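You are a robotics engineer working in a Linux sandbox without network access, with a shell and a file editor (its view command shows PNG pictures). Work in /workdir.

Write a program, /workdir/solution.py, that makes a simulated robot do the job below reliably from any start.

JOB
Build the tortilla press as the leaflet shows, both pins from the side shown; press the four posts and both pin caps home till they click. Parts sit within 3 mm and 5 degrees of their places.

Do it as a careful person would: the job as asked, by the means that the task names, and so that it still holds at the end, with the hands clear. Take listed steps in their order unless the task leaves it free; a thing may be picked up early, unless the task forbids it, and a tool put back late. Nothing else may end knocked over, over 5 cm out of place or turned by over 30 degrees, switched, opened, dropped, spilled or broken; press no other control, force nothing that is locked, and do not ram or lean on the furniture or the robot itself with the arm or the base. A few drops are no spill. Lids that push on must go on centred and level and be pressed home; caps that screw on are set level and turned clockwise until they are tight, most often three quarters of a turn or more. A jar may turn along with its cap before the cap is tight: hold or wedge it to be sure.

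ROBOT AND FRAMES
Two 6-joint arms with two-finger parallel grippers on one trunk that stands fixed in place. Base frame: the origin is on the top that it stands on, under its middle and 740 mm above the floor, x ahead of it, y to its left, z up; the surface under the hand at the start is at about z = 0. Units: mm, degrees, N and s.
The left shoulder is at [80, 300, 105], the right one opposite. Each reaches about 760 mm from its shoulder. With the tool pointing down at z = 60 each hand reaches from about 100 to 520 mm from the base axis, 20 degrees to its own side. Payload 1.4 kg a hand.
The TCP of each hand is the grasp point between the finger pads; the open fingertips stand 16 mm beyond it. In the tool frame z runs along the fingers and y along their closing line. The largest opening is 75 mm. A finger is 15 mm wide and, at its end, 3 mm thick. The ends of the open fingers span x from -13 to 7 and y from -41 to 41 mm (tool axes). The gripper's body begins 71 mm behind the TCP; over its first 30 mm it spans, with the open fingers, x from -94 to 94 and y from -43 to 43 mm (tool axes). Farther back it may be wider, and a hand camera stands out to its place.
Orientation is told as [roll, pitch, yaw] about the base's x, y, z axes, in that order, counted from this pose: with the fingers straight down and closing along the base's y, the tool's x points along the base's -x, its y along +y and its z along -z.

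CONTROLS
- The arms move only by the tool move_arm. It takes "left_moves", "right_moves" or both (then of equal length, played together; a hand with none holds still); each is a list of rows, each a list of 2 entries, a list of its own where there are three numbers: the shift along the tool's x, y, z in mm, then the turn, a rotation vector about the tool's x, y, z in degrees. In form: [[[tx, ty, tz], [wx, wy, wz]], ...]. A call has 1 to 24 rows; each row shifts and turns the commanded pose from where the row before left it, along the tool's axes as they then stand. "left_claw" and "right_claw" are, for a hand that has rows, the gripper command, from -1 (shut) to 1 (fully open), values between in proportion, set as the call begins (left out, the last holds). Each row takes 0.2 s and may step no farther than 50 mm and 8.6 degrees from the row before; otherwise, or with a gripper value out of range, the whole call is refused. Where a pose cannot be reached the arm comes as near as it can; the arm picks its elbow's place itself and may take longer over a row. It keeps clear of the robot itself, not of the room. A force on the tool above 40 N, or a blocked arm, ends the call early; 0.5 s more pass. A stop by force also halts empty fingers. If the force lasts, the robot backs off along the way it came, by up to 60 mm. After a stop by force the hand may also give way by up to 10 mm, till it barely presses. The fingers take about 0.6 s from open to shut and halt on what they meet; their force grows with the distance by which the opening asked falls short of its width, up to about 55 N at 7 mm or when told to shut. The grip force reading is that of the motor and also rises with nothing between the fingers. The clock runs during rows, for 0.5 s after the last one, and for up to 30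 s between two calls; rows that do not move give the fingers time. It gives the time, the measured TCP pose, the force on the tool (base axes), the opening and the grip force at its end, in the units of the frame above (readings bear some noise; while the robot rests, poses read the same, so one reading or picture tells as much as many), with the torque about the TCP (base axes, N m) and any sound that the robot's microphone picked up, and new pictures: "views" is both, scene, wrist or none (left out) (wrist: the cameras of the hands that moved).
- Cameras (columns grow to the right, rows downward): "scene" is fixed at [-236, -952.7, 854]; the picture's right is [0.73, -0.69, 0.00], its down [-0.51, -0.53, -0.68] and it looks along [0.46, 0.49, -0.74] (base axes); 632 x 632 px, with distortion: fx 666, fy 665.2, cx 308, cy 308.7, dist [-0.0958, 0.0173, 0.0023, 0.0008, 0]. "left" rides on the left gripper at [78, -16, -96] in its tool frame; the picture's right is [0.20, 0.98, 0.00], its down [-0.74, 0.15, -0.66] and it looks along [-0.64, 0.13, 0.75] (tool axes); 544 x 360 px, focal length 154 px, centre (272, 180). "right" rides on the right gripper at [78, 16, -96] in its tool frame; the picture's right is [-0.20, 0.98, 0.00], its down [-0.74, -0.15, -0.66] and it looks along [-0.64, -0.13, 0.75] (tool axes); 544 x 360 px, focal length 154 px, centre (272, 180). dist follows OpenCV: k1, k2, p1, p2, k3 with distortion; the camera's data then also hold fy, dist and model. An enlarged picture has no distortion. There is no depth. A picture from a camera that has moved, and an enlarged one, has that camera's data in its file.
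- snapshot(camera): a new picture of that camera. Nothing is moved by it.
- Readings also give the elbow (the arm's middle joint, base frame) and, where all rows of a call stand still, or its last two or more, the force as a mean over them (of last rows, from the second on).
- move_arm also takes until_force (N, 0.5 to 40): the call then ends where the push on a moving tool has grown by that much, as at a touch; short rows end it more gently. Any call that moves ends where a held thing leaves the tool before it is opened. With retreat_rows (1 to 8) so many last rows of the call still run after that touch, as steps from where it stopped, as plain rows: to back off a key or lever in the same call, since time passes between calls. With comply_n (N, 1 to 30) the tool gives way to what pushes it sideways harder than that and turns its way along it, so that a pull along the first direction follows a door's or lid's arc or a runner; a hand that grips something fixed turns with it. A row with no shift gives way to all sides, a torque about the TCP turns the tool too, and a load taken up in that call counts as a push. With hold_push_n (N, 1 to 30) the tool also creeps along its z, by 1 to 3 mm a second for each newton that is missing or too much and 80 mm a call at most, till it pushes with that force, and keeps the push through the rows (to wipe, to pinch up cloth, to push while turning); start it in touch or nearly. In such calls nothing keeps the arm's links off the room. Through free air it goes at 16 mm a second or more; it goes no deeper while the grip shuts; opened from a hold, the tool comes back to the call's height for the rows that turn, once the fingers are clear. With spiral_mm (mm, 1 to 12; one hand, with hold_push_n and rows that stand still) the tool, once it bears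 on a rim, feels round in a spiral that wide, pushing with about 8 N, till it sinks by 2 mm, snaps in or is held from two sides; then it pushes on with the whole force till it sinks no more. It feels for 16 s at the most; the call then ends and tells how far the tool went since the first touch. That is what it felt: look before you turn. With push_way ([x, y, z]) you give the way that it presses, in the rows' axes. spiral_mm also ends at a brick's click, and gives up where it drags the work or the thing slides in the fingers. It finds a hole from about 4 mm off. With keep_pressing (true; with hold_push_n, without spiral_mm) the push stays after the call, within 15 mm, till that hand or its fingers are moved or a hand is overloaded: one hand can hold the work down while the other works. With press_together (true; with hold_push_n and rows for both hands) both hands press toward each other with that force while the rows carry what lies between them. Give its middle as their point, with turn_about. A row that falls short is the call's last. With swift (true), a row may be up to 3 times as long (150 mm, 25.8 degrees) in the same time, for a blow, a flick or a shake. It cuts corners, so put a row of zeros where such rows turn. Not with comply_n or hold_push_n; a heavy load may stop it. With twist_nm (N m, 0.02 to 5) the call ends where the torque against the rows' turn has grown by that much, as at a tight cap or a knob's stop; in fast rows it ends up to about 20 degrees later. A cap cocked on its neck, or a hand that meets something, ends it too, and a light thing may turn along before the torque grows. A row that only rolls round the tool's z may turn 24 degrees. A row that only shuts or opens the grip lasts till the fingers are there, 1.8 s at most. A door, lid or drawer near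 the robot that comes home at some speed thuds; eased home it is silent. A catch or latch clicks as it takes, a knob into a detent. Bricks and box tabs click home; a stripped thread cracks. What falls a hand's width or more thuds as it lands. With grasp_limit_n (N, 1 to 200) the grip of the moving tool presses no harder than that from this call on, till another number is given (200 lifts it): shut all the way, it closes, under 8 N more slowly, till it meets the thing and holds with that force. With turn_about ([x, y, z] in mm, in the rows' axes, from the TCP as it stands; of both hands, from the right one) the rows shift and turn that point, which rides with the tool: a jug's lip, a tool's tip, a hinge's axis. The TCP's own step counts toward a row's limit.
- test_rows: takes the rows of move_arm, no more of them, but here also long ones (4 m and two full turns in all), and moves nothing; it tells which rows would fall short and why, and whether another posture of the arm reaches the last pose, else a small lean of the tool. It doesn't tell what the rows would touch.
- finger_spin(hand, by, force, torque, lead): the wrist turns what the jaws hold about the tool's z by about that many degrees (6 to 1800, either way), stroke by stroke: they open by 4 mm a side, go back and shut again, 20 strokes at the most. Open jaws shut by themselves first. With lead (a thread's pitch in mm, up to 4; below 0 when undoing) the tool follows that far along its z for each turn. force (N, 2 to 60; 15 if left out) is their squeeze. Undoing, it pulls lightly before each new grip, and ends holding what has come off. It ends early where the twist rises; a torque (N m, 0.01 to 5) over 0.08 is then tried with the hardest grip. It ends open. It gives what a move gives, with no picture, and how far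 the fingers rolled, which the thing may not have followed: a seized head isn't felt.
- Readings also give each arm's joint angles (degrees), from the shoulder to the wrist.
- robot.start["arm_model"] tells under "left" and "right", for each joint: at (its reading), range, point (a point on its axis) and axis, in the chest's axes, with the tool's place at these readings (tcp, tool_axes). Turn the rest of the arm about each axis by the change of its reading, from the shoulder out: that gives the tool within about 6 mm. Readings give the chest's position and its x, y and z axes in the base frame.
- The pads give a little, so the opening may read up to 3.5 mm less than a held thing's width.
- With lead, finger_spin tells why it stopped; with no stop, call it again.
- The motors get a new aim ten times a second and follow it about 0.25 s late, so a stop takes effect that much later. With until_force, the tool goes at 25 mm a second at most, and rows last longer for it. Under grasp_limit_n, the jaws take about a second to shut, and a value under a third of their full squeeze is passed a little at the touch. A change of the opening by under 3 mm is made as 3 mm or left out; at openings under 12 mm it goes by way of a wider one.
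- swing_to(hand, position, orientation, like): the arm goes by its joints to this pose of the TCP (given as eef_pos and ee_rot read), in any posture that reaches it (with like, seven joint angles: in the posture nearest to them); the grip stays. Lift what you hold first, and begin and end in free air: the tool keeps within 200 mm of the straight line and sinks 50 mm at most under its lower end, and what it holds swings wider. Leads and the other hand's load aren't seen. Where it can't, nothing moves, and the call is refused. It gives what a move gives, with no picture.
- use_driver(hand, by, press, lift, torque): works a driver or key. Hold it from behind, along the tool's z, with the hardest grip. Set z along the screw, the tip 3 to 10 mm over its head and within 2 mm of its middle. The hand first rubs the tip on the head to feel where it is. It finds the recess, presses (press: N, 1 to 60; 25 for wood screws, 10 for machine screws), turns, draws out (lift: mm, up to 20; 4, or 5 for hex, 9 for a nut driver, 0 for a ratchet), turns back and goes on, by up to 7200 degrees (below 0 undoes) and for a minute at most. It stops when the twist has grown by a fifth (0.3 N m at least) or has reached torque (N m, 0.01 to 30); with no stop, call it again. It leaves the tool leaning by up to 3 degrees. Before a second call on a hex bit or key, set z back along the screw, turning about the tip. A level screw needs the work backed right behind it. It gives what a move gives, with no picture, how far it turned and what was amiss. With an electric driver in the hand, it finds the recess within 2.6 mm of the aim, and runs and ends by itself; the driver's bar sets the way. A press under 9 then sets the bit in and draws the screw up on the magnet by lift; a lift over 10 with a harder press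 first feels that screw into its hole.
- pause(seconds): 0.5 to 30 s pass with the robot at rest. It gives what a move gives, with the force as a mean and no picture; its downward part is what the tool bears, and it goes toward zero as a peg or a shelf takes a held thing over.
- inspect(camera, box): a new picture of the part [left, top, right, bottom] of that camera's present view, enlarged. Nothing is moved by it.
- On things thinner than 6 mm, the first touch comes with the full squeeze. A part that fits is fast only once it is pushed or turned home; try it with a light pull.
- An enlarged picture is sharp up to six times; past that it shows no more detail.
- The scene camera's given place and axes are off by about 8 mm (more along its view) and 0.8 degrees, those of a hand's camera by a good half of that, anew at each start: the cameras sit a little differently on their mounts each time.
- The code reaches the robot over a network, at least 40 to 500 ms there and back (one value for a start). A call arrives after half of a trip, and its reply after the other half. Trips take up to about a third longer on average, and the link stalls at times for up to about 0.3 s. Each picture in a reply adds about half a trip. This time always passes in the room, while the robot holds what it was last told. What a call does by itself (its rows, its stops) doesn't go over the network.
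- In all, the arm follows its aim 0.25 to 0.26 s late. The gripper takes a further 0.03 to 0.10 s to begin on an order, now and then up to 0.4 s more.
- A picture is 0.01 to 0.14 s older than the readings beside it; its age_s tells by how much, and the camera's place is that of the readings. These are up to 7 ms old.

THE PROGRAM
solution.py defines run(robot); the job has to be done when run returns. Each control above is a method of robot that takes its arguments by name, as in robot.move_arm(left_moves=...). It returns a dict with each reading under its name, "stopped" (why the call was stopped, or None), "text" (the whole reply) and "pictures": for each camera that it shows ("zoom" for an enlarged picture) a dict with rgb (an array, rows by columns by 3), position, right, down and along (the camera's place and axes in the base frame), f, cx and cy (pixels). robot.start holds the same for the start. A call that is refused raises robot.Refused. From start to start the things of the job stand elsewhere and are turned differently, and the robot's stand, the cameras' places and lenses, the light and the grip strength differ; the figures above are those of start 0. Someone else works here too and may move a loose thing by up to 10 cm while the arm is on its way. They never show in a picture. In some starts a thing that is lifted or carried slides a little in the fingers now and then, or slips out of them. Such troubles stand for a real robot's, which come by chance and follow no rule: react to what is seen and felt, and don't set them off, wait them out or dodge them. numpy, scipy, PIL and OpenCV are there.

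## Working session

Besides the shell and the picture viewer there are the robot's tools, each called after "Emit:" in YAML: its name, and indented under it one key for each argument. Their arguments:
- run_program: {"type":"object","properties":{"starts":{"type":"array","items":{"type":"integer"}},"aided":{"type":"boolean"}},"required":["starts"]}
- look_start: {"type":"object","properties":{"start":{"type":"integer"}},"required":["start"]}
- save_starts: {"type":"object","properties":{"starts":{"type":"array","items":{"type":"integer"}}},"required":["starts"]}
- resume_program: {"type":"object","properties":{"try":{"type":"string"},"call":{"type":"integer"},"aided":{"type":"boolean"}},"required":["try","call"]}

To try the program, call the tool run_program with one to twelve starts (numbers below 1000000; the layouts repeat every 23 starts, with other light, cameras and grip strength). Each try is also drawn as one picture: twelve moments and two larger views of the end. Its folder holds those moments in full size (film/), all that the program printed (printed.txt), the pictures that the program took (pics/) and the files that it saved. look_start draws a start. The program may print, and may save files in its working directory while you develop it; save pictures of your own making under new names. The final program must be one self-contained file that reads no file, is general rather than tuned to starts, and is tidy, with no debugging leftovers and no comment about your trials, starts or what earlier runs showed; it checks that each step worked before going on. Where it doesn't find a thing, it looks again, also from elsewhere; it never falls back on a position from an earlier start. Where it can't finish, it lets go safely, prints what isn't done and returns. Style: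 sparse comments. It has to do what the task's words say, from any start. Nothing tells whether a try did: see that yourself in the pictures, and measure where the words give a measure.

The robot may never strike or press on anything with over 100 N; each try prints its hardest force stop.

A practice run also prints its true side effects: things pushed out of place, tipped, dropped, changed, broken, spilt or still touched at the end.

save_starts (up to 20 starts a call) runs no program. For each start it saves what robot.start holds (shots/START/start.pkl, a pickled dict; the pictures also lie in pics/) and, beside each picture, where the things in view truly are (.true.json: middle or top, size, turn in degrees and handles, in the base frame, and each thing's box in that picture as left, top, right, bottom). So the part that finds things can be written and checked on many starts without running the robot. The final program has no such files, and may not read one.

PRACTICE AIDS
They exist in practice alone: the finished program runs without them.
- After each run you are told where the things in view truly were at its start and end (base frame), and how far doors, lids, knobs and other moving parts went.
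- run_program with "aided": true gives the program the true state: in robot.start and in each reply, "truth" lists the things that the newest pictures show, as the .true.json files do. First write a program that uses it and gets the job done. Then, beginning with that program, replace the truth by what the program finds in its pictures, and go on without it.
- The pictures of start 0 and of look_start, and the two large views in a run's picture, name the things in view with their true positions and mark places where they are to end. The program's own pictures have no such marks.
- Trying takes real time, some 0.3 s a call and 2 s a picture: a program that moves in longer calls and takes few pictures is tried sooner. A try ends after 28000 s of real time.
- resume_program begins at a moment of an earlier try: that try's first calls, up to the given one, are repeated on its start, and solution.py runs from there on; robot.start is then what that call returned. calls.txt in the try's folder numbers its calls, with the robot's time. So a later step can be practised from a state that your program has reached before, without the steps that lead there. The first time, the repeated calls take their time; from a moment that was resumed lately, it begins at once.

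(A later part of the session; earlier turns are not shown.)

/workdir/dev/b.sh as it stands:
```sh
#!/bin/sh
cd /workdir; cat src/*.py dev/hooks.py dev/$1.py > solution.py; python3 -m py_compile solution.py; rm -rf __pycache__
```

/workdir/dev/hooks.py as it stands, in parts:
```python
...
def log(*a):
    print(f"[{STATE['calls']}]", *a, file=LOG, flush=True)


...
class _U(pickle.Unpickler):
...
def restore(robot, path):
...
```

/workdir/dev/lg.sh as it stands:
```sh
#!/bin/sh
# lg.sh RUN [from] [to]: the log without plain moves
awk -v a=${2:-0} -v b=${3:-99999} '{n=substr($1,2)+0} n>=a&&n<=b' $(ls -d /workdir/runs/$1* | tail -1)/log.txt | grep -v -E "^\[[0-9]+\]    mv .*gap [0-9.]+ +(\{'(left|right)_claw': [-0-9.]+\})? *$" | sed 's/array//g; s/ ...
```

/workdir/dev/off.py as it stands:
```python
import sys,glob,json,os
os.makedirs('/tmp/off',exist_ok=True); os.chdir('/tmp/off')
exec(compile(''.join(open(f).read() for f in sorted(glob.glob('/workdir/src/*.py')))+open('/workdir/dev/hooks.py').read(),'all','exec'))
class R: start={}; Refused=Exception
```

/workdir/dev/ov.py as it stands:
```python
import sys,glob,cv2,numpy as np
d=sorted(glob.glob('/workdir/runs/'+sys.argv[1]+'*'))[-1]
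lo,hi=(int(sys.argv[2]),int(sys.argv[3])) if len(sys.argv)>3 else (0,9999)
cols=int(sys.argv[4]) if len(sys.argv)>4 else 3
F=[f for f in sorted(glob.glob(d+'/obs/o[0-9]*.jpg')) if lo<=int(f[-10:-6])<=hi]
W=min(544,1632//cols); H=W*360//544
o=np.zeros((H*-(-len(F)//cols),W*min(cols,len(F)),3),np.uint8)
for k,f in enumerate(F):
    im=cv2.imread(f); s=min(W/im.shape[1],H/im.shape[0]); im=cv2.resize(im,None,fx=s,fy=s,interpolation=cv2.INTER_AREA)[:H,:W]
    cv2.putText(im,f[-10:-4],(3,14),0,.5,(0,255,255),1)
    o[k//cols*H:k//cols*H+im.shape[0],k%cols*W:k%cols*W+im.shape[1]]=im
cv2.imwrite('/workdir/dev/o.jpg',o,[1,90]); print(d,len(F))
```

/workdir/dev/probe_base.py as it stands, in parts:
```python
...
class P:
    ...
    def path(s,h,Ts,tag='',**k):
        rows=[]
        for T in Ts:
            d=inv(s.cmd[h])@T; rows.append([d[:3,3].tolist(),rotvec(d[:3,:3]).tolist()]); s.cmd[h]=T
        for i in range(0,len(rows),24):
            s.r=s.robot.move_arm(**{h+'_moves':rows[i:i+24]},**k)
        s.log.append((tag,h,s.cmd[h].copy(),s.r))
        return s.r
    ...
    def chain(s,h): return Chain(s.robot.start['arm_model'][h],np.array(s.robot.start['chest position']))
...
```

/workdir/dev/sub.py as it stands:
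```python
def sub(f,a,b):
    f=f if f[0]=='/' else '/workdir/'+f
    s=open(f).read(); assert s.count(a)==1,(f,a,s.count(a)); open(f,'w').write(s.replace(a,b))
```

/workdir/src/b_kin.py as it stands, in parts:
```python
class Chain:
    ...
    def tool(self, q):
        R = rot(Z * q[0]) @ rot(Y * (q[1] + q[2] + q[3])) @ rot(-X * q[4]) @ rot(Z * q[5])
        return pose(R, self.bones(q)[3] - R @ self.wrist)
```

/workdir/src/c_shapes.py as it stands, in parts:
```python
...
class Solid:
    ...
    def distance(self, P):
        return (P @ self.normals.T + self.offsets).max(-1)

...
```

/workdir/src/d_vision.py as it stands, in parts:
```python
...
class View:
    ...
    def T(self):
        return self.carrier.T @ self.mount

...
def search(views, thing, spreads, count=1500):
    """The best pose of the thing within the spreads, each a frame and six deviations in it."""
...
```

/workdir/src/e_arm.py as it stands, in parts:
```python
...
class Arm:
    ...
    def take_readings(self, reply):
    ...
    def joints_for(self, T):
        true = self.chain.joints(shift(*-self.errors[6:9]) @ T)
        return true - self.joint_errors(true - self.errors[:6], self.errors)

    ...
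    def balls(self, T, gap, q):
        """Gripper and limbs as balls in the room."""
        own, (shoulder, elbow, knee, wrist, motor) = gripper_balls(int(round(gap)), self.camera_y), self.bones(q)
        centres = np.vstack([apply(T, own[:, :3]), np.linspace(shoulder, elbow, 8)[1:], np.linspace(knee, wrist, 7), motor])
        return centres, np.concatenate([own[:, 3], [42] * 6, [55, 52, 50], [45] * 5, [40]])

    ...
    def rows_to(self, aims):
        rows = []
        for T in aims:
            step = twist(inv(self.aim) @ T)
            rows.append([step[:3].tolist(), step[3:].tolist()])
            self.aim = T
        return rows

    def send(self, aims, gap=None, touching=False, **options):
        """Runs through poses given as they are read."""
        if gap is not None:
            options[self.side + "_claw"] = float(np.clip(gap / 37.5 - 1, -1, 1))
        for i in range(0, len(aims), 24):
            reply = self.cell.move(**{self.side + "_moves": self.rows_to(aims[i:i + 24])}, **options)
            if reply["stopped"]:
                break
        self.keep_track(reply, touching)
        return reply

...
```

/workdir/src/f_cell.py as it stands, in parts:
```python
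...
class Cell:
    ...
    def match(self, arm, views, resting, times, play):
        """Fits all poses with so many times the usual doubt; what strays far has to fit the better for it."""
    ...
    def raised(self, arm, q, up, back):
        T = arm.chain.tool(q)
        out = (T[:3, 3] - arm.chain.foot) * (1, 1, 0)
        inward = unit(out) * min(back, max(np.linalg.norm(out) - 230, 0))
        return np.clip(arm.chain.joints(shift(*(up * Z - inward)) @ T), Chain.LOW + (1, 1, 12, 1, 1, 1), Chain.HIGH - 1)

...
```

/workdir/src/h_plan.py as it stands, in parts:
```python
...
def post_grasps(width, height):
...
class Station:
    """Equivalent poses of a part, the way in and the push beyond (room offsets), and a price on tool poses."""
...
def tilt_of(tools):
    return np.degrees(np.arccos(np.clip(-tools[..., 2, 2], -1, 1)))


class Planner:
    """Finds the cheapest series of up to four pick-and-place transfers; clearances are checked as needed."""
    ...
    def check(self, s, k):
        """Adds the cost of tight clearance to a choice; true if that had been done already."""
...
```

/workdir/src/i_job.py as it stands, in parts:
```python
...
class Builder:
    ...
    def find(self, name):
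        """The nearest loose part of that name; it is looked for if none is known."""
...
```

```bash
cd /workdir; ls runs/*/tests.pkl; python3 - <<'E'
import pickle,glob,re,collections
D=pickle.load(open(sorted(glob.glob('runs/*/tests.pkl'))[-1],'rb'))
C=collections.defaultdict(list)
for Q,t in D: C[re.sub(r'(N, )+','N, ',re.sub(r'-?[\d.]+\d|\d','N',t))[:500]].append(t)
for k,v in sorted(C.items(),key=lambda kv:-len(kv[1]))[:9]: print(len(v),v[0][:700],'\n')
E
grep -h "other arm" runs/027*/log.txt | cut -c1-260; grep -l "other arm" runs/027*/log.txt; sh dev/lg.sh 027_start60 380 480 230 | head -90
```

```text
runs/010_start13/tests.pkl
148 every row is in reach 

126 left hand would fall short: row 23, 24 (row 23: the arm would meet the robot's body; short by 3.0 mm and 0.0 degrees; no clear posture reaches the last pose from here) 

80 left hand would fall short: row 22, 23, 24 (row 22: the arm would meet the robot's body; short by 11.0 mm and 1.0 degrees; no clear posture reaches the last pose from here; it does with the tool turned by [16.0, 21.0, 14.0] degrees about the base axes) 

34 left hand would fall short: row 4, 5, 6, 7, 8, 9, 10, 11, 12 (row 4: the arm would meet the robot's body; short by 7.0 mm and 0.0 degrees; another posture of the arm reaches the last pose) 

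28 left hand would fall short: row 24 (row 24: the arm would meet the robot's body; short by 9.0 mm and 1.0 degrees; no clear posture reaches the last pose from here; it does with the tool turned by [-29.0, -6.0, 0.0] degrees about the base axes) 

4 left hand would fall short: row 24 (row 24: the arm would meet the robot's body; short by 6.0 mm and 0.0 degrees; no clear posture reaches the last pose from here) 

[456]    mv l 24 t 767.2 [174.9, 95.3, 333.0] F [-0.8, 1.1, -2.5] gap 45.7   ['left hand out of reach, approached as far as the arm can: row 6 (row 6: the arm would meet the other arm; short by 15.0 mm and 3.0 degrees)']
[457]    mv l 5 t 768.1 [174.9, 95.4, 332.8] F [-0.1, -0.7, 1.5] gap 45.7   ['left hand out of reach, approached as far as the arm can: row 1 (row 1: the arm would meet the other arm; short by 31.0 mm and 4.0 degrees)']
[464]    mv r 24 t 783.8 [202.0, 92.5, 177.7] F [-2.2, -5.1, -3.9] gap 17.3   ['right hand out of reach, approached as far as the arm can: row 21 (row 21: the arm would meet the other arm; short by 7.0 mm and 0.0 degrees)']
[467]    mv r 12 t 786.1 [203.2, 100.6, 151.0] F [-0.3, -0.8, 1.8] gap 17.3   ['right hand out of reach, approached as far as the arm can: row 1 (row 1: the arm would meet the other arm; short by 6.0 mm and 0.0 degrees)']
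[468]    mv r 12 t 786.9 [203.2, 100.6, 151.0] F [1.1, -0.8, 0.9] gap 17.3   ['right hand out of reach, approached as far as the arm can: row 1 (row 1: the arm would meet the other arm; short by 6.0 mm and 0.0 degrees)']
[469]    mv r 12 t 787.8 [203.5, 101.1, 150.2] F [-1.4, -4.2, -2.1] gap 17.3   ['right hand out of reach, approached as far as the arm can: row 1 (row 1: the arm would meet the other arm; short by 6.0 mm and 0.0 degrees)']
[470]    mv r 7 t 789.0 [210.0, 111.9, 170.9] F [1.9, 5.8, 3.2] gap 17.3   ['right hand out of reach, approached as far as the arm can: row 3 (row 3: the arm would meet the other arm; short by 9.0 mm and 1.0 degrees)']
[471]    mv r 13 t 790.4 [208.8, 111.4, 145.0] F [2.7, 4.3, 2.5] gap 17.3   ['right hand out of reach, approached as far as the arm can: row 3 (row 3: the arm would meet the other arm; short by 4.0 mm and 0.0 degrees)']
[472]    mv r 24 t 791.4 [209.4, 111.1, 143.5] F [2.8, 5.2, 1.7] gap 17.3   ['right hand out of reach, approached as far as the arm can: row 2 (row 2: the arm would meet the other arm; short by 5.0 mm and 0.0 degrees)']
[473]    mv r 7 t 792.3 [209.4, 111.1, 143.5] F [2.9, 5.1, 2.0] gap 17.3   ['right hand out of reach, approached as far as the arm can: row 1 (row 1: the arm would meet the other arm; short by 4.0 mm and 0.0 degrees)']
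[475]    mv r 5 t 794.9 [208.0, 108.6, 172.1] F [-2.5, -5.0, -1.8] gap 29.2   ['right hand out of reach, approached as far as the arm can: row 4 (row 4: the arm would meet the other arm; short by 7.0 mm and 0.0 degrees)']
runs/027_start60/log.txt
[380] obs l ['0.94 0.94 0.94 lever'] lever: [ 3.8 1.7 -1.4 0.2 -0.8 -0.3]
[388] obs lw ['1.74 0.86 0.90 base'] base: [ 2.1 0.8 0.6 -0. -0.4 0.2] lever: [ 0.2 -0. -0.9 0.4 0.2 0.1]
[388] roll lever -1 [-1.4 1. -3.3] [-1.4 1.4 -5.8] [ 3.6 -6. 1.1]
[392] obs lw ['1.74 0.85 0.91 base'] base: [-2.5 -0.9 0.8 -0.2 0.1 -0.2] lever: [-0.7 -0.1 0.1 -0.2 -0.1 0. ]
[392] roll lever -1 [ 1.5 1.4 -1.9] [ 1.6 2. -1.8] [ 3.2 -2.6 0.6]
[395] obs lw ['1.80 0.89 0.92 base'] base: [ 0.2 0.1 -0.1 0. 0. 0.1] lever: [-0.2 -0. 0.2 -0. -0.1 -0. ]
[395] roll lever -1 [-0.2 -1. 0.9] [-0.2 -1.3 1.7] [0.7 0.4 0.9]
[398] obs lw ['1.78 0.85 0.91 lever'] base: [ 1.1 0.7 0.2 -0.1 0.1 0.2] lever: [ 0.3 0. 0.1 -0.1 0.1 0. ]
[398] roll lever -1 [-1.8 -0.3 0.4] [-1.9 -1.1 -0.1] [-2.6 2.3 -2.6]
[401] obs lw ['1.76 0.87 0.89 lever'] base: [-0.8 -0.4 -0.5 0. -0. -0.3] lever: [-0. 0. -0.5 0. 0.1 -0. ]
[401] roll lever -1 [1.1 0.5 3.7] [1.2 0.8 4.1] [-0.2 0.2 2.2]
[405] obs lw ['1.78 0.88 0.89 lever'] base: [-0.7 -0.6 0.8 -0.1 -0. -0.1] lever: [ 0.2 0.1 -0.3 0.3 -0.6 -0. ]
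[405] set lever [-0.9 -0.7] [1.1 0.7] [1.1 0.6 1.7] [-1.1 2.5 0.2]
[411] obs lw ['1.74 0.86 0.90 lever'] base: [ 1. 0.8 0.4 -0. -0.1 0.2] lever: [ 0.1 -0.1 0. -0.1 0.2 0. ]
[411] set lever [-0.6 0.6] [-1.6 -1.5] [-1.6 -1.1 1.6] [ 0.6 -1.2 0. ]
[415] obs lw ['1.77 0.85 0.90 lever'] base: [ 0.9 0.1 0. 0. -0. 0.2] lever: [-0.1 0. 0.2 0. -0.1 0. ]
[415] set lever [0.2 1.3] [-1.4 -1.1] [-1.4 -0.8 1.3] [-3.9 2.5 -3.6]
[418] obs lw ['1.78 0.87 0.90 lever'] base: [ 0.2 0.1 0.1 -0. -0. 0.1] lever: [ 0.1 0.1 -0.2 0.1 0.1 -0. ]
[418] set lever [0.2 1.3] [-0.5 -0.8] [-0.5 -0.5 0.4] [-3.5 3.8 -3.9]
[422] obs lw ['1.74 0.84 0.89 base'] base: [-0.9 -0.2 -0.7 0.1 0.1 -0.2] lever: [-1.5 0.7 -1. 1. -0.3 -0.1]
[422] lay lever [1.2 0.5 0.5] [-1.2 0.3]
[422] checkpoint fit_pin
[422] plan pin 9.1 0.2s | r w18/29 tilt 16>5 to [201. -59. 92.]
[426] obs r ['1.75 0.80 0.80 pin'] board: [-1.7 0.7 -0.8 0. 0.4 0.5] pin: [-1.4 1. -0.5 0. 0.4 0.1]
[434] obs rw ['1.70 0.84 0.89 base'] base: [-0.2 0.9 1. 0.3 -0. -0.1] pin: [ 0.2 -0.8 0.9 -0.5 -0.1 -0.3]
[434] pin [ 0.2 -92.9 35.5] [ 0.2 -93. 34. ] [ 0. -2. -1.1] [303.91 0.76]
[438] obs rw ['1.69 0.83 0.84 base'] base: [-0.3 0.5 0.3 0. 0. 0.1] pin: [ 0.3 0.1 0. -0.2 -0.1 -0.2]
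[438] pin [ 0.3 -82.2 -0.3] [ 0.3 -82.2 -0.8] [ 0.1 -2.5 -2.8] [303.76 0.82]
[441] obs rw ['0.84 0.84 0.84 base'] base: [0. 1.5 0.3 0.1 0.1 0.2] pin: [ 0. 0. -0. 0. -0. -0.]
[441] pin [ -0.6 -72.2 0.3] [ 0. -72.3 -2.2] [ 2.1 -4.8 0.9] [303.92 2.05]
[444] obs rw ['0.83 0.84 0.86 base'] base: [-0.3 -2.3 0.1 -0. 0.1 -0.1] pin: [-0. 0. -0. -0. -0. -0.]
[444] pin [ -0.1 -55.4 -1.3] [ 0.4 -55.4 -2.8] [-0.4 -3.1 -0.2] [303.86 0.18]
[447] obs rw ['0.85 0.85 0.86 base'] base: [-0. 0.6 0.1 0. 0. 0. ] pin: [-0. 0. -0. -0. 0. 0.]
[447] pin [ 0.9 -38.1 -1.7] [ 1.2 -38.1 -2.5] [-1. -3.8 -1.8] [303.93 0.75]
[450] obs rw ['0.81 0.82 0.82 base'] base: [-0.3 0.9 0. 0.1 0. 0.1] pin: [ 0. -0. -0. 0. -0. -0.]
[450] pin [ 0.3 -24.7 -1.3] [ 0.5 -24.7 -3. ] [-1.5 -3.8 -0.1] [303.88 1.4 ]
[453] obs rw ['0.81 0.81 0.83 base'] base: [-0.2 0.6 -0.1 0. 0. 0. ] pin: [-0. -0. -0. -0. 0. 0.]
[453] pin [ 0.1 -19.3 -0.8] [ 0.6 -19.3 -3.1] [-0.3 -5. -0.6] [303.83 1.87]
[455] checkpoint fit_cap
[455] plan pin 7.1 0.0s | r w0/0 tilt 10>10 to [201. -53. 94.]
[455] plan cap 16.2 0.9s | r w18/29 tilt 0>0 to [220. 140. 22.] | l w18/29 tilt -40>-40 to [199. 52. 91.]
[456] mv l 24 t 767.2 [174.9, 95.3, 333.0] F [-0.8, 1.1, -2.5] gap 45.7 ['left hand out of reach, approached as far as the arm can: row 6 (row 6: the arm would meet the other arm; short by 15.0 mm and 3.0 degrees)']
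[457] mv l 5 t 768.1 [174.9, 95.4, 332.8] F [-0.1, -0.7, 1.5] gap 45.7 ['left hand out of reach, approached as far as the arm can: row 1 (row 1: the arm would meet the other arm; short by 31.0 mm and 4.0 degrees)']
[459] obs r ['1.82 0.86 0.86 cap'] board: [ 0.1 -1.2 -2. -0.2 0.2 -0.3] cap: [ 0.3 -1.5 -2.1 -0.3 0.2 -0.5]
[464] mv r 24 t 783.8 [202.0, 92.5, 177.7] F [-2.2, -5.1, -3.9] gap 17.3 ['right hand out of reach, approached as far as the arm can: row 21 (row 21: the arm would meet the other arm; short by 7.0 mm and 0.0 degrees)']
[466] obs r ['1.70 0.81 0.81 base'] base: [ 0. 0.6 1.2 0.3 -0.2 0. ] cap: [-0.1 0.1 -0.2 0. 0. 0. ]
[467] mv r 12 t 786.1 [203.2, 100.6, 151.0] F [-0.3, -0.8, 1.8] gap 17.3 ['right hand out of reach, approached as far as the arm can: row 1 (row 1: the arm would meet the other arm; short by 6.0 mm and 0.0 degrees)']
[468] mv r 12 t 786.9 [203.2, 100.6, 151.0] F [1.1, -0.8, 0.9] gap 17.3 ['right hand out of reach, approached as far as the arm can: row 1 (row 1: the arm would meet the other arm; short by 6.0 mm and 0.0 degrees)']
[469] mv r 12 t 787.8 [203.5, 101.1, 150.2] F [-1.4, -4.2, -2.1] gap 17.3 ['right hand out of reach, approached as far as the arm can: row 1 (row 1: the arm would meet the other arm; short by 6.0 mm and 0.0 degrees)']
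[469] TROUBLE the right hand does not get to its aim ['attempt:2252', 'g:2452', 'fit_cap:2188', 'fetch:1924', 'put_down:1861', 'settle:768']
[470] mv r 7 t 789.0 [210.0, 111.9, 170.9] F [1.9, 5.8, 3.2] gap 17.3 ['right hand out of reach, approached as far as the arm can: row 3 (row 3: the arm would meet the other arm; short by 9.0 mm and 1.0 degrees)']
[471] mv r 13 t 790.4 [208.8, 111.4, 145.0] F [2.7, 4.3, 2.5] gap 17.3 ['right hand out of reach, approached as far as the arm can: row 3 (row 3: the arm would meet the other arm; short by 4.0 mm and 0.0 degrees)']
[472] mv r 24 t 791.4 [209.4, 111.1, 143.5] F [2.8, 5.2, 1.7] gap 17.3 ['right hand out of reach, approached as far as the arm can: row 2 (row 2: the arm would meet the other arm; short by 5.0 mm and 0.0 degrees)']
[473] mv r 7 t 792.3 [209.4, 111.1, 143.5] F [2.9, 5.1, 2.0] gap 17.3 ['right hand out of reach, approached as far as the arm can: row 1 (row 1: the arm would meet the other arm; short by 4.0 mm and 0.0 degrees)']
[474] mv r 2 t 793.5 [208.9, 110.8, 144.1] F [1.4, 4.6, 1.1] gap 29.2 {'right_claw': -0.23} ['heard: thud']
[475] mv r 5 t 794.9 [208.0, 108.6, 172.1] F [-2.5, -5.0, -1.8] gap 29.2 ['right hand out of reach, approached as far as the arm can: row 4 (row 4: the arm would meet the other arm; short by 7.0 mm and 0.0 degrees)']
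[475] TROUBLE the left hand finds no free way ['attempt:2251', 'recover2:2366', 'recover:1800', 'withdraw:1777', 'park:1119', 'travel:1113']
[475] TROUBLE the left hand finds no free way ['attempt:2251', 'recover2:2366', 'recover:1800', 'withdraw:1777', 'park:1119', 'travel:1113']
[475] TROUBLE the left hand finds no free way ['attempt:2251', 'recover2:2366', 'recover:1800', 'withdraw:1777', 'park:1119', 'travel:1113']
[475] TROUBLE the left hand finds no free way ['attempt:2251', 'recover2:2366', 'recover:1800', 'withdraw:1777', 'park:1119', 'travel:1113']
[475] TROUBLE the left hand finds no free way ['attempt:2251', 'recover2:2366', 'recover:1800', 'withdraw:1777', 'park:1119', 'travel:1113']
[475] TROUBLE the left hand finds no free way ['attempt:2251', 'recover2:2366', 'recover:1800', 'withdraw:1777', 'park:1119', 'travel:1113']
[475] TROUBLE the left hand finds no free way ['attempt:2251', 'recover2:2366', 'recover:1800', 'withdraw:1777', 'park:1119', 'travel:1113']
[475] TROUBLE the left hand finds no free way ['attempt:2251', 'recover2:2366', 'recover:1800', 'withdraw:1777', 'park:1119', 'travel:1113']
[475] TROUBLE the left hand finds no free way ['attempt:2251', 'recover2:2366', 'recover:1800', 'withdraw:1777', 'park:1119', 'travel:1113']
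[475] TROUBLE the left hand finds no free way ['attempt:2251', 'recover2:2366', 'recover:1800', 'withdraw:1777', 'park:1119', 'travel:1113']
[475] END 1147s cpu 131s MB 400
```

```bash
cd /workdir; cat > dev/s1.py <<'E'
exec(open('/workdir/dev/off.py').read())
def st(run,call): return _U(open(f'/workdir/runs/{run}/obs/{call:04d}.pkl','rb')).load()[0]
for run,call in (('027_start60',453),('027_start60',459),('027_start60',466)):
    cell=st(run,call); l,r=cell.arms
    a,b=[x.balls(x.hand.T,x.gap,x.q) for x in cell.arms]
    D=np.linalg.norm(a[0][:,None]-b[0],axis=2)-a[1][:,None]-b[1]
    i,j=np.unravel_index(D.argmin(),D.shape)
    print(call,D.min().round(1),i,len(a[0]),a[0][i].round(),a[1][i],j,b[0][j].round(),b[1][j],l.q.round(),r.q.round(),l.hand.T[:3,3].round(),cell.rests[l])
E
python3 dev/s1.py; sed -n '/^def gripper_balls/,/^def /p;/^def gripper_shape/,/^def /p;/^def finger_shape/,/^def /p' src/c_shapes.py; python3 dev/ov.py 027_start60 450 470 3
```

```text
453 62.4 117 249 [115.  71. 330.] 0.0 247 [201.   7. 327.] 45.0 [-96. -40. 123.  55.  36. -63.] [ 68.  10. 102.  70.  -3. -24.] [ 90.  80. 221.] [115.   0.  88.  69.   0.   0.]
459 320.2 9 249 [166.  75. 338.] 0.0 240 [ 122. -297.  366.] 55.0 [-76. -24.  83.  81.  34. -58.] [-16.   5. 111.  60.  -1. -19.] [165. 106. 343.] [115.   0.  88.  69.   0.   0.]
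466 32.7 41 249 [173.  88. 382.] 0.0 247 [249.  70. 387.] 45.0 [-76. -24.  83.  81.  34. -58.] [65. 28. 64. 81. -1. 93.] [165. 106. 342.] [115.   0.  88.  69.   0.   0.]
def finger_shape(side):
    s, m, out = Shape(), np.array([1.0, side, 1.0]), side * Y
    back = m * [(5.5, 3, 15.7), (6.3, 7.2, -11.5), (7, 18.7, -40)]
    s.line(back[0], back[1], X, out).line(back[1], back[2], X, out).line(m * (5.5, 0, 15.7), back[0], X, Z, 4.0)
    s.line(m * (4, 0, 16), m * (-5.5, 0, 16), Z, -out, 2.0).line(m * (-5.5, 0, 16), m * (-34, 0.5, -20), unit(Z - X), -out)
    tip = [(6, 0, 16), (-6.5, 0, 16), (6, 3, 16), (-6.5, 3, 16)]
    knee = [(6.5, 0.5, -11.5), (-31, 0.5, -11.5), (6.5, 7.2, -11.5), (-31, 7.2, -11.5)]
    heel = [(8, 1, -44), (8, 21, -44), (-72, 1, -42), (-72, 20, -42)]
    return s.solid(m * (tip + knee)).solid(m * (knee + heel)).solid(m * corners_of((-92, 0, -60), (8, 24, -44)))


def gripper_shape(gap):
def gripper_shape(gap):
    s = Shape().joined(finger_shape(1), shift(0, gap / 2)).joined(finger_shape(-1), shift(0, -gap / 2))
    return s.solid(corners_of((-94, -43, -76), (4, 43, -56))).solid(beam((-44, 0, -76), (-44, 0, -195), 32))


@lru_cache(maxsize=None)
def gripper_balls(gap, camera_y):
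def gripper_balls(gap, camera_y):
    """The gripper as balls (x, y, z, radius); those of the fingertips come first."""
    rows = []
    for z, back, thick in ((16, -6.5, 3), (9, -13, 4), (1, -20, 5.3), (-11, -31, 7.2), (-22, -45, 12), (-33, -60, 16), (-45, -92, 22), (-58, -92, 24)):
        for x in np.linspace(back, 6.5, int(np.ceil((6.5 - back) / 11)) + 1):
            rows += [(x, side * (gap / 2 + y), z, 0) for side in (-1, 1) for y in (0, thick)]
    rows += [(x, y, -68, 11) for x in np.linspace(-83, -7, 5) for y in np.linspace(-33, 33, 5)]
    rows += [(-44, 0, z, 31) for z in range(-90, -181, -22)] + [(-82, 0, -90, 18)]
    rows += [(x, camera_y * x / 78, -103, 7) for x in range(0, 70, 12)] + [(78, camera_y, -96, 18)]
    return np.array(rows, float)
/workdir/runs/027_start60 6
```

View /workdir/runs/027_start60/film.png

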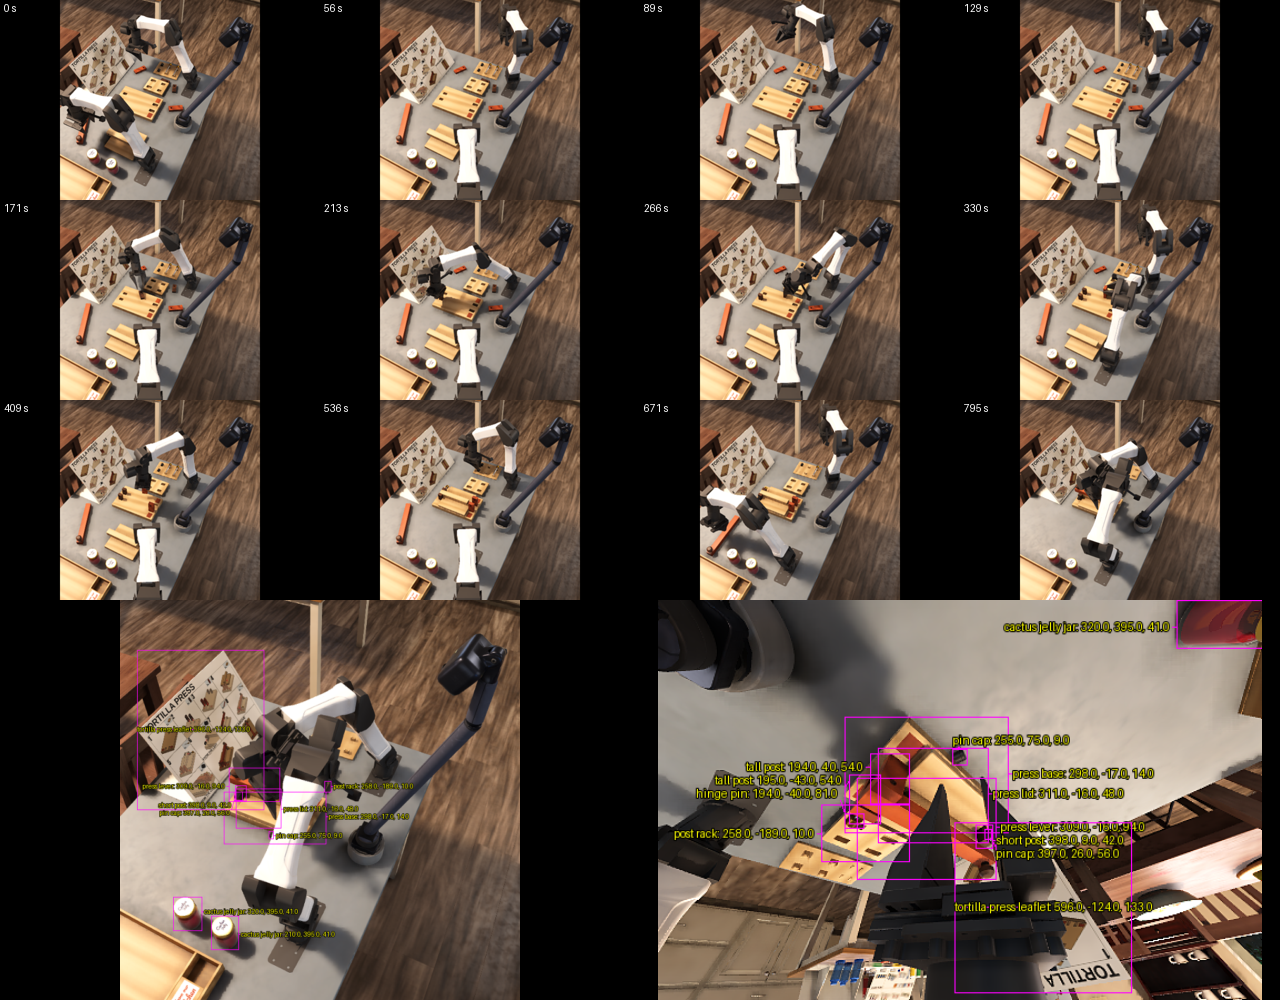

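```bash
cd /workdir; for s in 46 47 52 55 58 68; do echo == $s; grep -E "TROUBLE|force|left the tool|thud|gone" runs/027_start$s/log.txt | cut -c1-240; done; echo; grep -B14 -A4 "force" runs/027_start46/log.txt | sed 's/array//g; s/  */ /g' | cut -c1-200 | head -50
```

```text
== 46
[320]    mv l 4 t 505.6 [383.2, -309.2, 66.0] F [0.4, -2.5, 2.4] gap 16.9  stopped in row 4 (left hand): the force on the tool passed its limit at 40 N (the readings are from after the stop); the commanded pose is now the measured one ['hea
[320]    mv r 4 t 505.6 [390.4, -428.2, 70.7] F [-0.5, 0.1, 1.6] gap 0.0  stopped in row 4 (left hand): the force on the tool passed its limit at 40 N (the readings are from after the stop); the commanded pose is now the measured one ['hear
== 47
[140] TROUBLE the tall post is not seen where it was expected ['attempt:2252', 'g:2452', 'fit_post:1935', 'fetch:1920', 'pick:1821', 'observe2:2336', 'observe:987']
== 52
== 55
[374] TROUBLE the right hand does not get to its aim ['attempt:2252', 'g:2452', 'fit_pin:2165', 'fetch:1920', 'pick:1829', 'settle:768']
[385]   gone pin [ 166. -364.   17.]
[393] TROUBLE the right hand does not get to its aim ['attempt:2252', 'g:2452', 'fit_pin:2165', 'fetch:1920', 'pick:1828', 'settle:768']
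[412] TROUBLE the right hand does not get to its aim ['attempt:2252', 'g:2452', 'fit_pin:2165', 'fetch:1920', 'pick:1829', 'settle:768']
== 58
== 68

[315] mv r 4 t 498.9 [386.6, -422.8, 70.8] F [-3.2, -8.4, -1.6] gap 0.0 
[315] press 14 (([-3.8, -1.3, 1. , 0. , -0.7, -0.3]), ([-0.4, 12.4, 1.8])) (([ 1.4, 4.5, -0.1, -1.2, 0.1, -0.2]), ([-3.2, -8.4, -1.6]))
[316] mv l 4 t 500.2 [381.9, -314.5, 67.0] F [-5.6, 23.3, -0.9] gap 16.9 
[316] mv r 4 t 500.2 [386.1, -421.6, 70.9] F [4.4, -18.3, 2.7] gap 0.0 
[316] press 18 (([-4.8, -1.1, 0.8, 0.2, -0.9, -0.3]), ([-5.6, 23.3, -0.9])) (([ 1.8, 5.7, -0. , -1.4, 0. , -0.3]), ([ 4.4, -18.3, 2.7]))
[317] mv l 4 t 501.6 [381.3, -316.1, 67.3] F [-4.9, 26.0, -0.6] gap 16.9 
[317] mv r 4 t 501.6 [386.1, -420.7, 70.6] F [1.0, -21.1, 1.1] gap 0.0 
[317] press 22 (([-6.4, -1.4, 1.5, 0.1, -1.1, -0.3]), ([-4.9, 26. , -0.6])) (([ 1.8, 6.5, 0.3, -1.6, 0.1, -0.4]), ([ 1. , -21.1, 1.1]))
[318] mv l 4 t 502.9 [380.9, -316.7, 68.0] F [2.5, 10.9, 3.7] gap 16.9 
[318] mv r 4 t 502.9 [385.3, -420.1, 70.6] F [3.4, -22.0, 2.1] gap 0.0 
[318] press 26 (([-7.4, -1.2, 1.3, -0. , -1.5, -0.4]), ([ 2.5, 10.9, 3.7])) (([ 2.5, 7.2, 0.2, -2. , 0. , -0.4]), ([ 3.4, -22. , 2.1]))
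[319] mv l 4 t 504.3 [379.9, -317.6, 68.8] F [-0.5, 24.7, -0.8] gap 16.9 
[319] mv r 4 t 504.3 [385.6, -418.8, 70.4] F [1.3, -24.4, 0.7] gap 0.0 
[319] press 30 (([-8.9, -1.3, 1. , -0.2, -1.8, -0.5]), ([-0.5, 24.7, -0.8])) (([ 2.2, 8.3, 0.6, -2.3, 0.1, -0.4]), ([ 1.3, -24.4, 0.7]))
[320] mv l 4 t 505.6 [383.2, -309.2, 66.0] F [0.4, -2.5, 2.4] gap 16.9 stopped in row 4 (left hand): the force on the tool passed its limit at 40 N (the readings are from after the stop); the commande
[320] mv r 4 t 505.6 [390.4, -428.2, 70.7] F [-0.5, 0.1, 1.6] gap 0.0 stopped in row 4 (left hand): the force on the tool passed its limit at 40 N (the readings are from after the stop); the commanded
[320] press 34 (([-0. , -0.8, -1.9, -0.5, 1.1, 0.2]), ([ 0.4, -2.5, 2.4])) (([-1.8, -1.3, 0.4, 0.7, -0.4, -1.9]), ([-0.5, 0.1, 1.6]))
[321] mv l 2 t 506.6 [385.3, -310.2, 65.6] F [2.5, -5.0, 4.9] gap 16.9 ['stops so far: 1, the hardest at 40 N']
[321] mv r 2 t 506.6 [386.5, -423.4, 70.7] F [-3.0, -1.5, -1.0] gap 0.0 ['stops so far: 1, the hardest at 40 N']
[322] mv l 2 t 507.8 [383.3, -314.9, 68.2] F [1.3, -2.1, 0.9] gap 24.8 {'left_claw': -0.33} ['stops so far: 1, the hardest at 40 N']
```

```bash
cd /workdir; cat > dev/sm.py <<'E'
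import re,sys,glob
# per run: calls per stage, press forces, troubles
for f in sorted(glob.glob('/workdir/runs/'+sys.argv[1]+'*/log.txt')):
    L=open(f).read().split('\n'); out=[]; last=None; p=None; low=1
    for l in L:
        m=re.match(r'\[(\d+)\]\s+(\S+)\s*(.*)',l)
        if not m: continue
        n,k,rest=int(m[1]),m[2],m[3]
        if k in('checkpoint','END'):
            if last and n>last[0]: out.append(f"{last[1].replace('fit_','')[:4]}:{n-last[0]}"+(f'@{p}' if p else ''))
            last=(n,rest); p=None
        if k=='press': p=rest.split()[0]
        if k=='TROUBLE': out.append('!!')
        if k=='mv' and 'left the tool' in rest: out.append('slip')
        if k=='mv' and 'thud' in rest: out.append('thud')
        if k=='mv' and 'force' in rest: out.append('STOP')
        if k=='mv' and 'out of reach' in rest and out[-1:]!=['refused']: out.append('refused')
    print(f.split('start')[1].split('/')[0],*out)
E
python3 dev/sm.py 027; python3 - <<'E'
import pickle,glob,re,collections
D=pickle.load(open('/workdir/runs/010_start13/tests.pkl','rb'))
print(collections.Counter(re.search(r'row ([\d, ]+)\(',t)[1] for Q,t in D if 'another posture' in t))
E
```

```text
46 post:46@18 post:49@18 post:37@10 post:36@10 lay:28 pin:35 STOP STOP cap:56@34 revi:6 lay:33 pin:36 cap:55@22 revi:6 lay:1
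47 post:39@14 post:36@22 !! post:46 post:49@10 post:47@22 lay:48 pin:38 cap:51@18 revi:5 lay:53 pin:31 cap:50@22 revi:5 lay:1
52 post:33@14 post:51@18 post:51@18 post:36@18 lay:31 pin:31 cap:54@34 revi:6 lay:31 pin:33 cap:47@14 revi:6 lay:1
55 post:48@18 post:50@22 post:22@18 post:35@14 lay:32 pin:31 cap:56@22 revi:6 lay:36 refused !! pin:19 revi:3 refused !! lay:16 revi:3 refused !! lay:16 revi:3 lay:50 cap:51@30 revi:6 lay:1
58 post:36@18 post:32@14 post:53@14 post:48@6 lay:30 pin:31 cap:55@30 revi:6 lay:30 pin:42 cap:54@14 revi:6 lay:1
60 post:48@22 post:50@10 post:39@10 post:35@18 lay:35 pin:36 cap:51@34 revi:6 lay:63 pin:33 refused !! refused thud refused !! !! !! !! !! !! !! !! !! !! cap:20
67 post:38@10 post:40@14 refused !! post:23 refused !! post:19 refused !! post:24 refused !! post:22 refused !! post:22 refused !! post:24 refused !! post:19 refused !! post:22 refused !! refused post:23 refused !! post:25 refused !! post:22 refused post:7
68 post:37@14 post:53@26 post:33@6 post:39@18 lay:48 pin:29 cap:56@34 revi:5 lay:29 pin:35 cap:57@30 revi:5 lay:1
Counter({'4, 5, 6, 7, 8, 9, 10, 11, 12, 13, 14, 15, 16, 17, 18, 19, 20, 21, 22, 23, 24 ': 18, '3, 4, 5, 6, 7, 8, 9, 10, 11, 12, 13, 14, 15, 16, 17, 18, 19, 20, 21, 22, 23, 24 ': 5, '4, 5, 6, 7, 8, 9, 10, 11, 12, 13, 14, 15, 16 ': 2, '9, 10, 11, 12, 13, 14, 15, 16, 17, 18, 19, 20, 21, 22, 23, 24 ': 2, '4, 5, 6, 7, 8, 9, 10, 11, 12 ': 1, '4, 5, 10, 11, 12, 13, 14, 15, 16, 17, 18, 19, 20, 21, 22, 23, 24 ': 1, '4, 5, 6, 7, 8, 9, 10, 11, 12, 13, 14, 15, 16, 17 ': 1, '4, 5, 6, 7, 8, 9, 10, 11, 12, 13, 14, 15, 16, 17, 18, 19, 20, 21, 22, 23 ': 1, '10, 11, 12, 13, 14, 15, 16, 17, 18, 19, 20, 21, 22, 23, 24 ': 1, '5, 6, 7, 8, 9, 10, 11, 12, 13, 14, 15, 16, 17, 18, 19, 20, 21, 22, 23, 24 ': 1, '6, 7, 8, 9, 10, 11, 12, 13, 14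, 15, 16, 17, 18, 19, 20, 21, 22, 23, 24 ': 1})
```

```bash
cd /workdir; python3 - <<'E'
exec(open('dev/sub.py').read())
sub('src/e_arm.py','''    def send(self, aims, gap=None''','''    def objection(self, path):
        """What the robot says to a way through these joint angles; nothing moves."""
        aim, rows = self.aim, self.rows_to([self.chain.tool(q) for q in path[::-1 - (len(path) - 1) // 24][::-1]])
        self.aim = aim
        return self.cell.robot.test_rows(**{self.side + "_moves": rows})["text"]

    def can_hold(self, T):
        return "no clear posture" not in self.objection([self.joints_for(T)])

    def send(self, aims, gap=None''')
E
cat > dev/s2.py <<'E'
def run(robot):
    b,name,side=restore(robot,'027_start67/cp_0131*')
    cell=b.cell
    for arm in cell.arms: arm.take_readings(robot.start); arm.aim=arm.read; arm.errors[13:]=0
    post=b.find(name); G=post_grasps(32,84)
    src=Station([post.T]); p=Planner(cell,post,G,[src,src]); c=p.costs[0][0]
    out=[]
    for k in np.flatnonzero(np.isfinite(c)):
        arm,g=cell.arms[k//len(G)],G[k%len(G)]
        p.check(0,k)
        if not np.isfinite(c[k]): continue
        T=post.T@g.T; q=arm.joints_for(T); up=cell.raised(arm,q,110,0)
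        a=arm.objection([q]); 
        mid=np.array([arm.q[0],*up[1:]])
        t=arm.objection(np.vstack([np.linspace(arm.q,mid,4)[1:],np.linspace(mid,up,10)[1:],np.linspace(up,q,12)[1:]]))
        centres,radii=arm.balls(T,g.opening,q)
        gaps=[(s.distance(centres)-radii) for s in cell.stand.shape.solids]
        log(arm.side,g.width,'c%.1f'%c[k],'tilt',int(tilt_of(T)),T[:3,3].round(),q.round(),[(int(x.min()),int(x.argmin())) for x in gaps],'no clear' in a,'no clear' in t,'|',a[:150] if len(out)<4 else '', t.split('fall short')[-1][:30])
        out.append((T,q,a,t))
    pickle.dump(out,open('tests.pkl','wb'))
E
sh dev/b.sh s2
```

```text
(no output)
```

Emit:
run_program:
  starts: [67]

```text
start 67: the program ran to its end; ended at 45 s after 194 calls; force stops 0; side effects: none; picture: runs/028_start67/film.png
truly, at the start (base frame, mm): press base middle [300.0, 93.0, 14.0], turned 88.0 degrees; press lid middle [249.0, 313.0, 21.0], turned -105.0 degrees; press lever middle [557.0, 275.0, 25.0], turned -93.0 degrees; hinge pin middle [233.0, -260.0, 22.0], turned -3.0 degrees; hinge pin middle [288.0, -262.0, 22.0], turned -3.0 degrees; short post middle [415.0, -71.0, 8.0], turned 125.0 degrees; short post middle [127.0, -74.0, 8.0], turned 162.0 degrees; tall post middle [438.0, -284.0, 8.0], turned 159.0 degrees; tall post middle [32.0, -140.0, 8.0], turned 163.0 degrees; pin cap middle [342.0, -225.0, 17.0], turned 178.0 degrees; pin cap middle [340.0, -285.0, 17.0], turned 178.0 degrees; pin board middle [288.0, -258.0, 11.0], turned -92.0 degrees; cactus jelly jar middle [320.0, 495.0, 41.0], turned -90.0 degrees; post rack middle [255.0, -95.0, 10.0], turned -90.0 degrees; cactus jelly jar middle [210.0, 495.0, 41.0], turned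 -90.0 degrees; tortilla press leaflet middle [602.0, -84.0, 133.0], turned -89.0 degrees
truly, at the end (base frame, mm): press base middle [300.0, 93.0, 14.0], turned 88.0 degrees; press lid middle [249.0, 313.0, 21.0], turned -105.0 degrees; press lever middle [557.0, 275.0, 25.0], turned -93.0 degrees; hinge pin middle [233.0, -260.0, 22.0], turned -3.0 degrees; hinge pin middle [288.0, -262.0, 22.0], turned -3.0 degrees; short post middle [415.0, -71.0, 8.0], turned 125.0 degrees; short post middle [127.0, -74.0, 8.0], turned 162.0 degrees; tall post middle [438.0, -284.0, 8.0], turned 159.0 degrees; tall post middle [32.0, -140.0, 8.0], turned 163.0 degrees; pin cap middle [342.0, -225.0, 17.0], turned 178.0 degrees; pin cap middle [340.0, -285.0, 17.0], turned 178.0 degrees; pin board middle [288.0, -258.0, 11.0], turned -92.0 degrees; cactus jelly jar middle [320.0, 495.0, 41.0], turned -90.0 degrees; post rack middle [255.0, -95.0, 10.0], turned -90.0 degrees; cactus jelly jar middle [210.0, 495.0, 41.0], turned -90.0 degrees; tortilla press leaflet middle [602.0, -84.0, 133.0], turned -89.0 degrees
```

```bash
cd /workdir; head -4 runs/028_start67/log.txt | cut -c1-330; awk '{print}' runs/028_start67/log.txt | sed 's/|.*//; s/  */ /g; s/\. / /g; s/^\[[0-9]*\] //' | awk '{k=$(NF-1)" "$NF; n[k]++; if (k!="True True" || n[k]%8==0) print} END{for(k in n) print k,n[k]}' | cut -c1-150
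```

```text
[133] left 32 c1.5 tilt 22 [  70. -136.   19.] [-91.  42.  69.  73. -23. 104.] [(27, 117), (55, 117), (33, 234), (10, 155)] True True | left hand would fall short: row 1 (row 1: joint 6 at its end (1 is at the shoulder); short by 320.0 mm and 91.0 degrees; no clear posture reaches the  : row 20, 21, 22, 23 (row 20: 
[135] left 32 c1.4 tilt 15 [  99. -143.   20.] [-90.  42.  68.  72. -16. 104.] [(39, 117), (66, 117), (33, 234), (7, 151)] True True | left hand would fall short: row 1 (row 1: joint 6 at its end (1 is at the shoulder); short by 310.0 mm and 90.0 degrees; no clear posture reaches the  : row 11, 19, 20, 21, 22, 23 (
[137] left 32 c0.4 tilt 15 [  69. -136.   20.] [-94.  40.  72.  69. -17. 100.] [(20, 117), (48, 117), (34, 234), (12, 155)] False False | left hand would fall short: row 1 (row 1: joint 6 at its end (1 is at the shoulder); short by 319.0 mm and 91.0 degrees; another posture of the arm re every row is in reach
[139] left 32 c0.2 tilt 15 [  37. -128.   20.] [-98.  38.  75.  67. -17.  96.] [(18, 165), (39, 196), (35, 234), (20, 195)] False False | left hand would fall short: row 1 (row 1: joint 6 at its end (1 is at the shoulder); short by 330.0 mm and 92.0 degrees; another posture of the arm re every row is in reach
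left 32 c0.4 tilt 15 [ 69 -136 20.] [-94 40 72 69 -17 100.] [(20, 117), (48, 117), (34, 234), (12, 155)] False False 
left 32 c0.2 tilt 15 [ 37 -128 20.] [-98 38 75 67 -17 96.] [(18, 165), (39, 196), (35, 234), (20, 195)] False False 
left 32 c0.1 tilt 7 [ 68 -135 20.] [-97 38 75 66 -9 97.] [(15, 157), (41, 117), (34, 234), (14, 155)] False False 
left 32 c0.0 tilt 7 [ 36 -127 20.] [-101 37 77 64 -9 92.] [(18, 201), (27, 244), (35, 234), (22, 195)] False False 
left 32 c0.0 tilt 0 [ 67 -135 20.] [-100 37 78 63 -2 93.] [(15, 161), (34, 244), (35, 234), (15, 155)] False False 
left 32 c2.7 tilt 0 [ 35 -127 21.] [-104 37 79 63 -2 89.] [(17, 206), (10, 244), (35, 234), (24, 195)] False False 
left 32 c0.0 tilt 7 [ 96 -142 20.] [-99 38 79 61 5 95.] [(22, 157), (39, 244), (35, 234), (10, 155)] True True 
left 32 c0.7 tilt 7 [ 66 -135 20.] [-103 37 80 61 5 90.] [(16, 161), (17, 244), (35, 234), (17, 155)] False False 
left 32 c1.3 tilt 7 [ 67 -135 20.] [-86 45 67 69 -9 -73.] [(57, 233), (89, 233), (32, 234), (6, 137)] True True 
left 32 c1.0 tilt 0 [ 34 -127 21.] [-93 39 74 64 -2 -80.] [(42, 195), (68, 195), (34, 234), (8, 121)] False False 
left 32 c0.0 tilt 7 [ 33 -126 20.] [-96 38 76 63 5 -82.] [(36, 195), (56, 244), (35, 234), (15, 125)] False False 
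left 32 c0.7 tilt 7 [ 98 -143 20.] [-87 42 70 64 5 -74.] [(61, 233), (90, 233), (33, 234), (10, 145)] True True 
left 32 c0.1 tilt 14 [ 32 -126 20.] [-99 37 78 62 13 -85.] [(31, 195), (39, 244), (35, 234), (20, 129)] False False 
left 32 c0.2 tilt 22 [ 63 -134 19.] [-98 37 78 60 20 -84.] [(44, 195), (45, 244), (35, 234), (14, 85)] False False 
left 32 c0.6 tilt 29 [ 62 -134 19.] [-101 36 80 59 28 -87.] [(39, 195), (28, 244), (35, 234), (17, 89)] False False 
left 32 c3.3 tilt 37 [ 61 -133 18.] [-104 37 81 59 35 -90.] [(35, 195), (12, 244), (35, 234), (18, 137)] False False 
left 32 c2.8 tilt 44 [ 93 -142 17.] [-102 37 83 54 43 -87.] [(43, 224), (20, 244), (35, 234), (17, 141)] True True 
right 32 c0.5 tilt 15 [ 99 -143 20.] [ 88 -26 147 54 14 -77.] [(39, 117), (66, 117), (256, 248), (7, 151)] True True 
right 32 c0.1 tilt 15 [ 37 -128 20.] [108 -21 145 47 12 -56.] [(18, 165), (38, 248), (243, 248), (19, 233)] False False 
right 32 c0.0 tilt 7 [ 36 -127 20.] [114 -16 141 49 5 -51.] [(18, 201), (24, 248), (238, 248), (22, 195)] False False 
right 32 c0.0 tilt 0 [ 67 -135 20.] [112 -15 142 53 -0 -54.] [(15, 161), (28, 248), (240, 248), (15, 155)] False False 
right 32 c2.9 tilt 0 [ 35 -127 21.] [119 -10 138 51 -1 -46.] [(17, 206), (9, 248), (234, 248), (24, 195)] False False 
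right 32 c0.0 tilt 7 [ 96 -142 20.] [110 -14 143 55 -7 -55.] [(22, 157), (32, 248), (241, 248), (10, 155)] True True 
right 32 c1.1 tilt 7 [ 66 -135 20.] [117 -9 139 54 -6 -48.] [(16, 161), (14, 248), (236, 248), (17, 155)] False False 
right 32 c3.8 tilt 7 [ 34 -127 21.] [123 -4 135 54 -6 -42.] [(18, 206), (11, 248), (230, 248), (27, 195)] False False 
right 32 c24.5 tilt 14 [ 65 -134 20.] [121 -3 136 57 -11 -43.] [(15, 165), (10, 248), (232, 248), (19, 155)] False False 
right 32 c1.2 tilt 14 [ 33 -126 20.] [127 3 131 58 -10 -38.] [(17, 211), (18, 248), (227, 248), (29, 195)] False False 
right 32 c1.5 tilt 22 [ 64 -134 20.] [125 4 133 59 -15 -38.] [(15, 169), (16, 247), (230, 248), (20, 195)] False False 
right 32 c2.7 tilt 29 [ 63 -134 19.] [128 11 130 63 -19 -34.] [(11, 248), (16, 247), (228, 248), (22, 195)] False False 
right 32 c2.7 tilt 22 [ 69 -136 20.] [ 60 -17 151 52 22 74.] [(51, 233), (83, 233), (279, 248), (5, 211)] True True 
right 32 c0.0 tilt 7 [ 100 -143 20.] [ 63 -22 149 55 7 77.] [(52, 233), (83, 233), (276, 248), (9, 149)] True True 
right 32 c0.1 tilt 14 [ 94 -142 20.] [ 90 -23 146 60 -15 105.] [(27, 233), (55, 233), (254, 248), (9, 145)] True True 
True True 74
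False False 23
```

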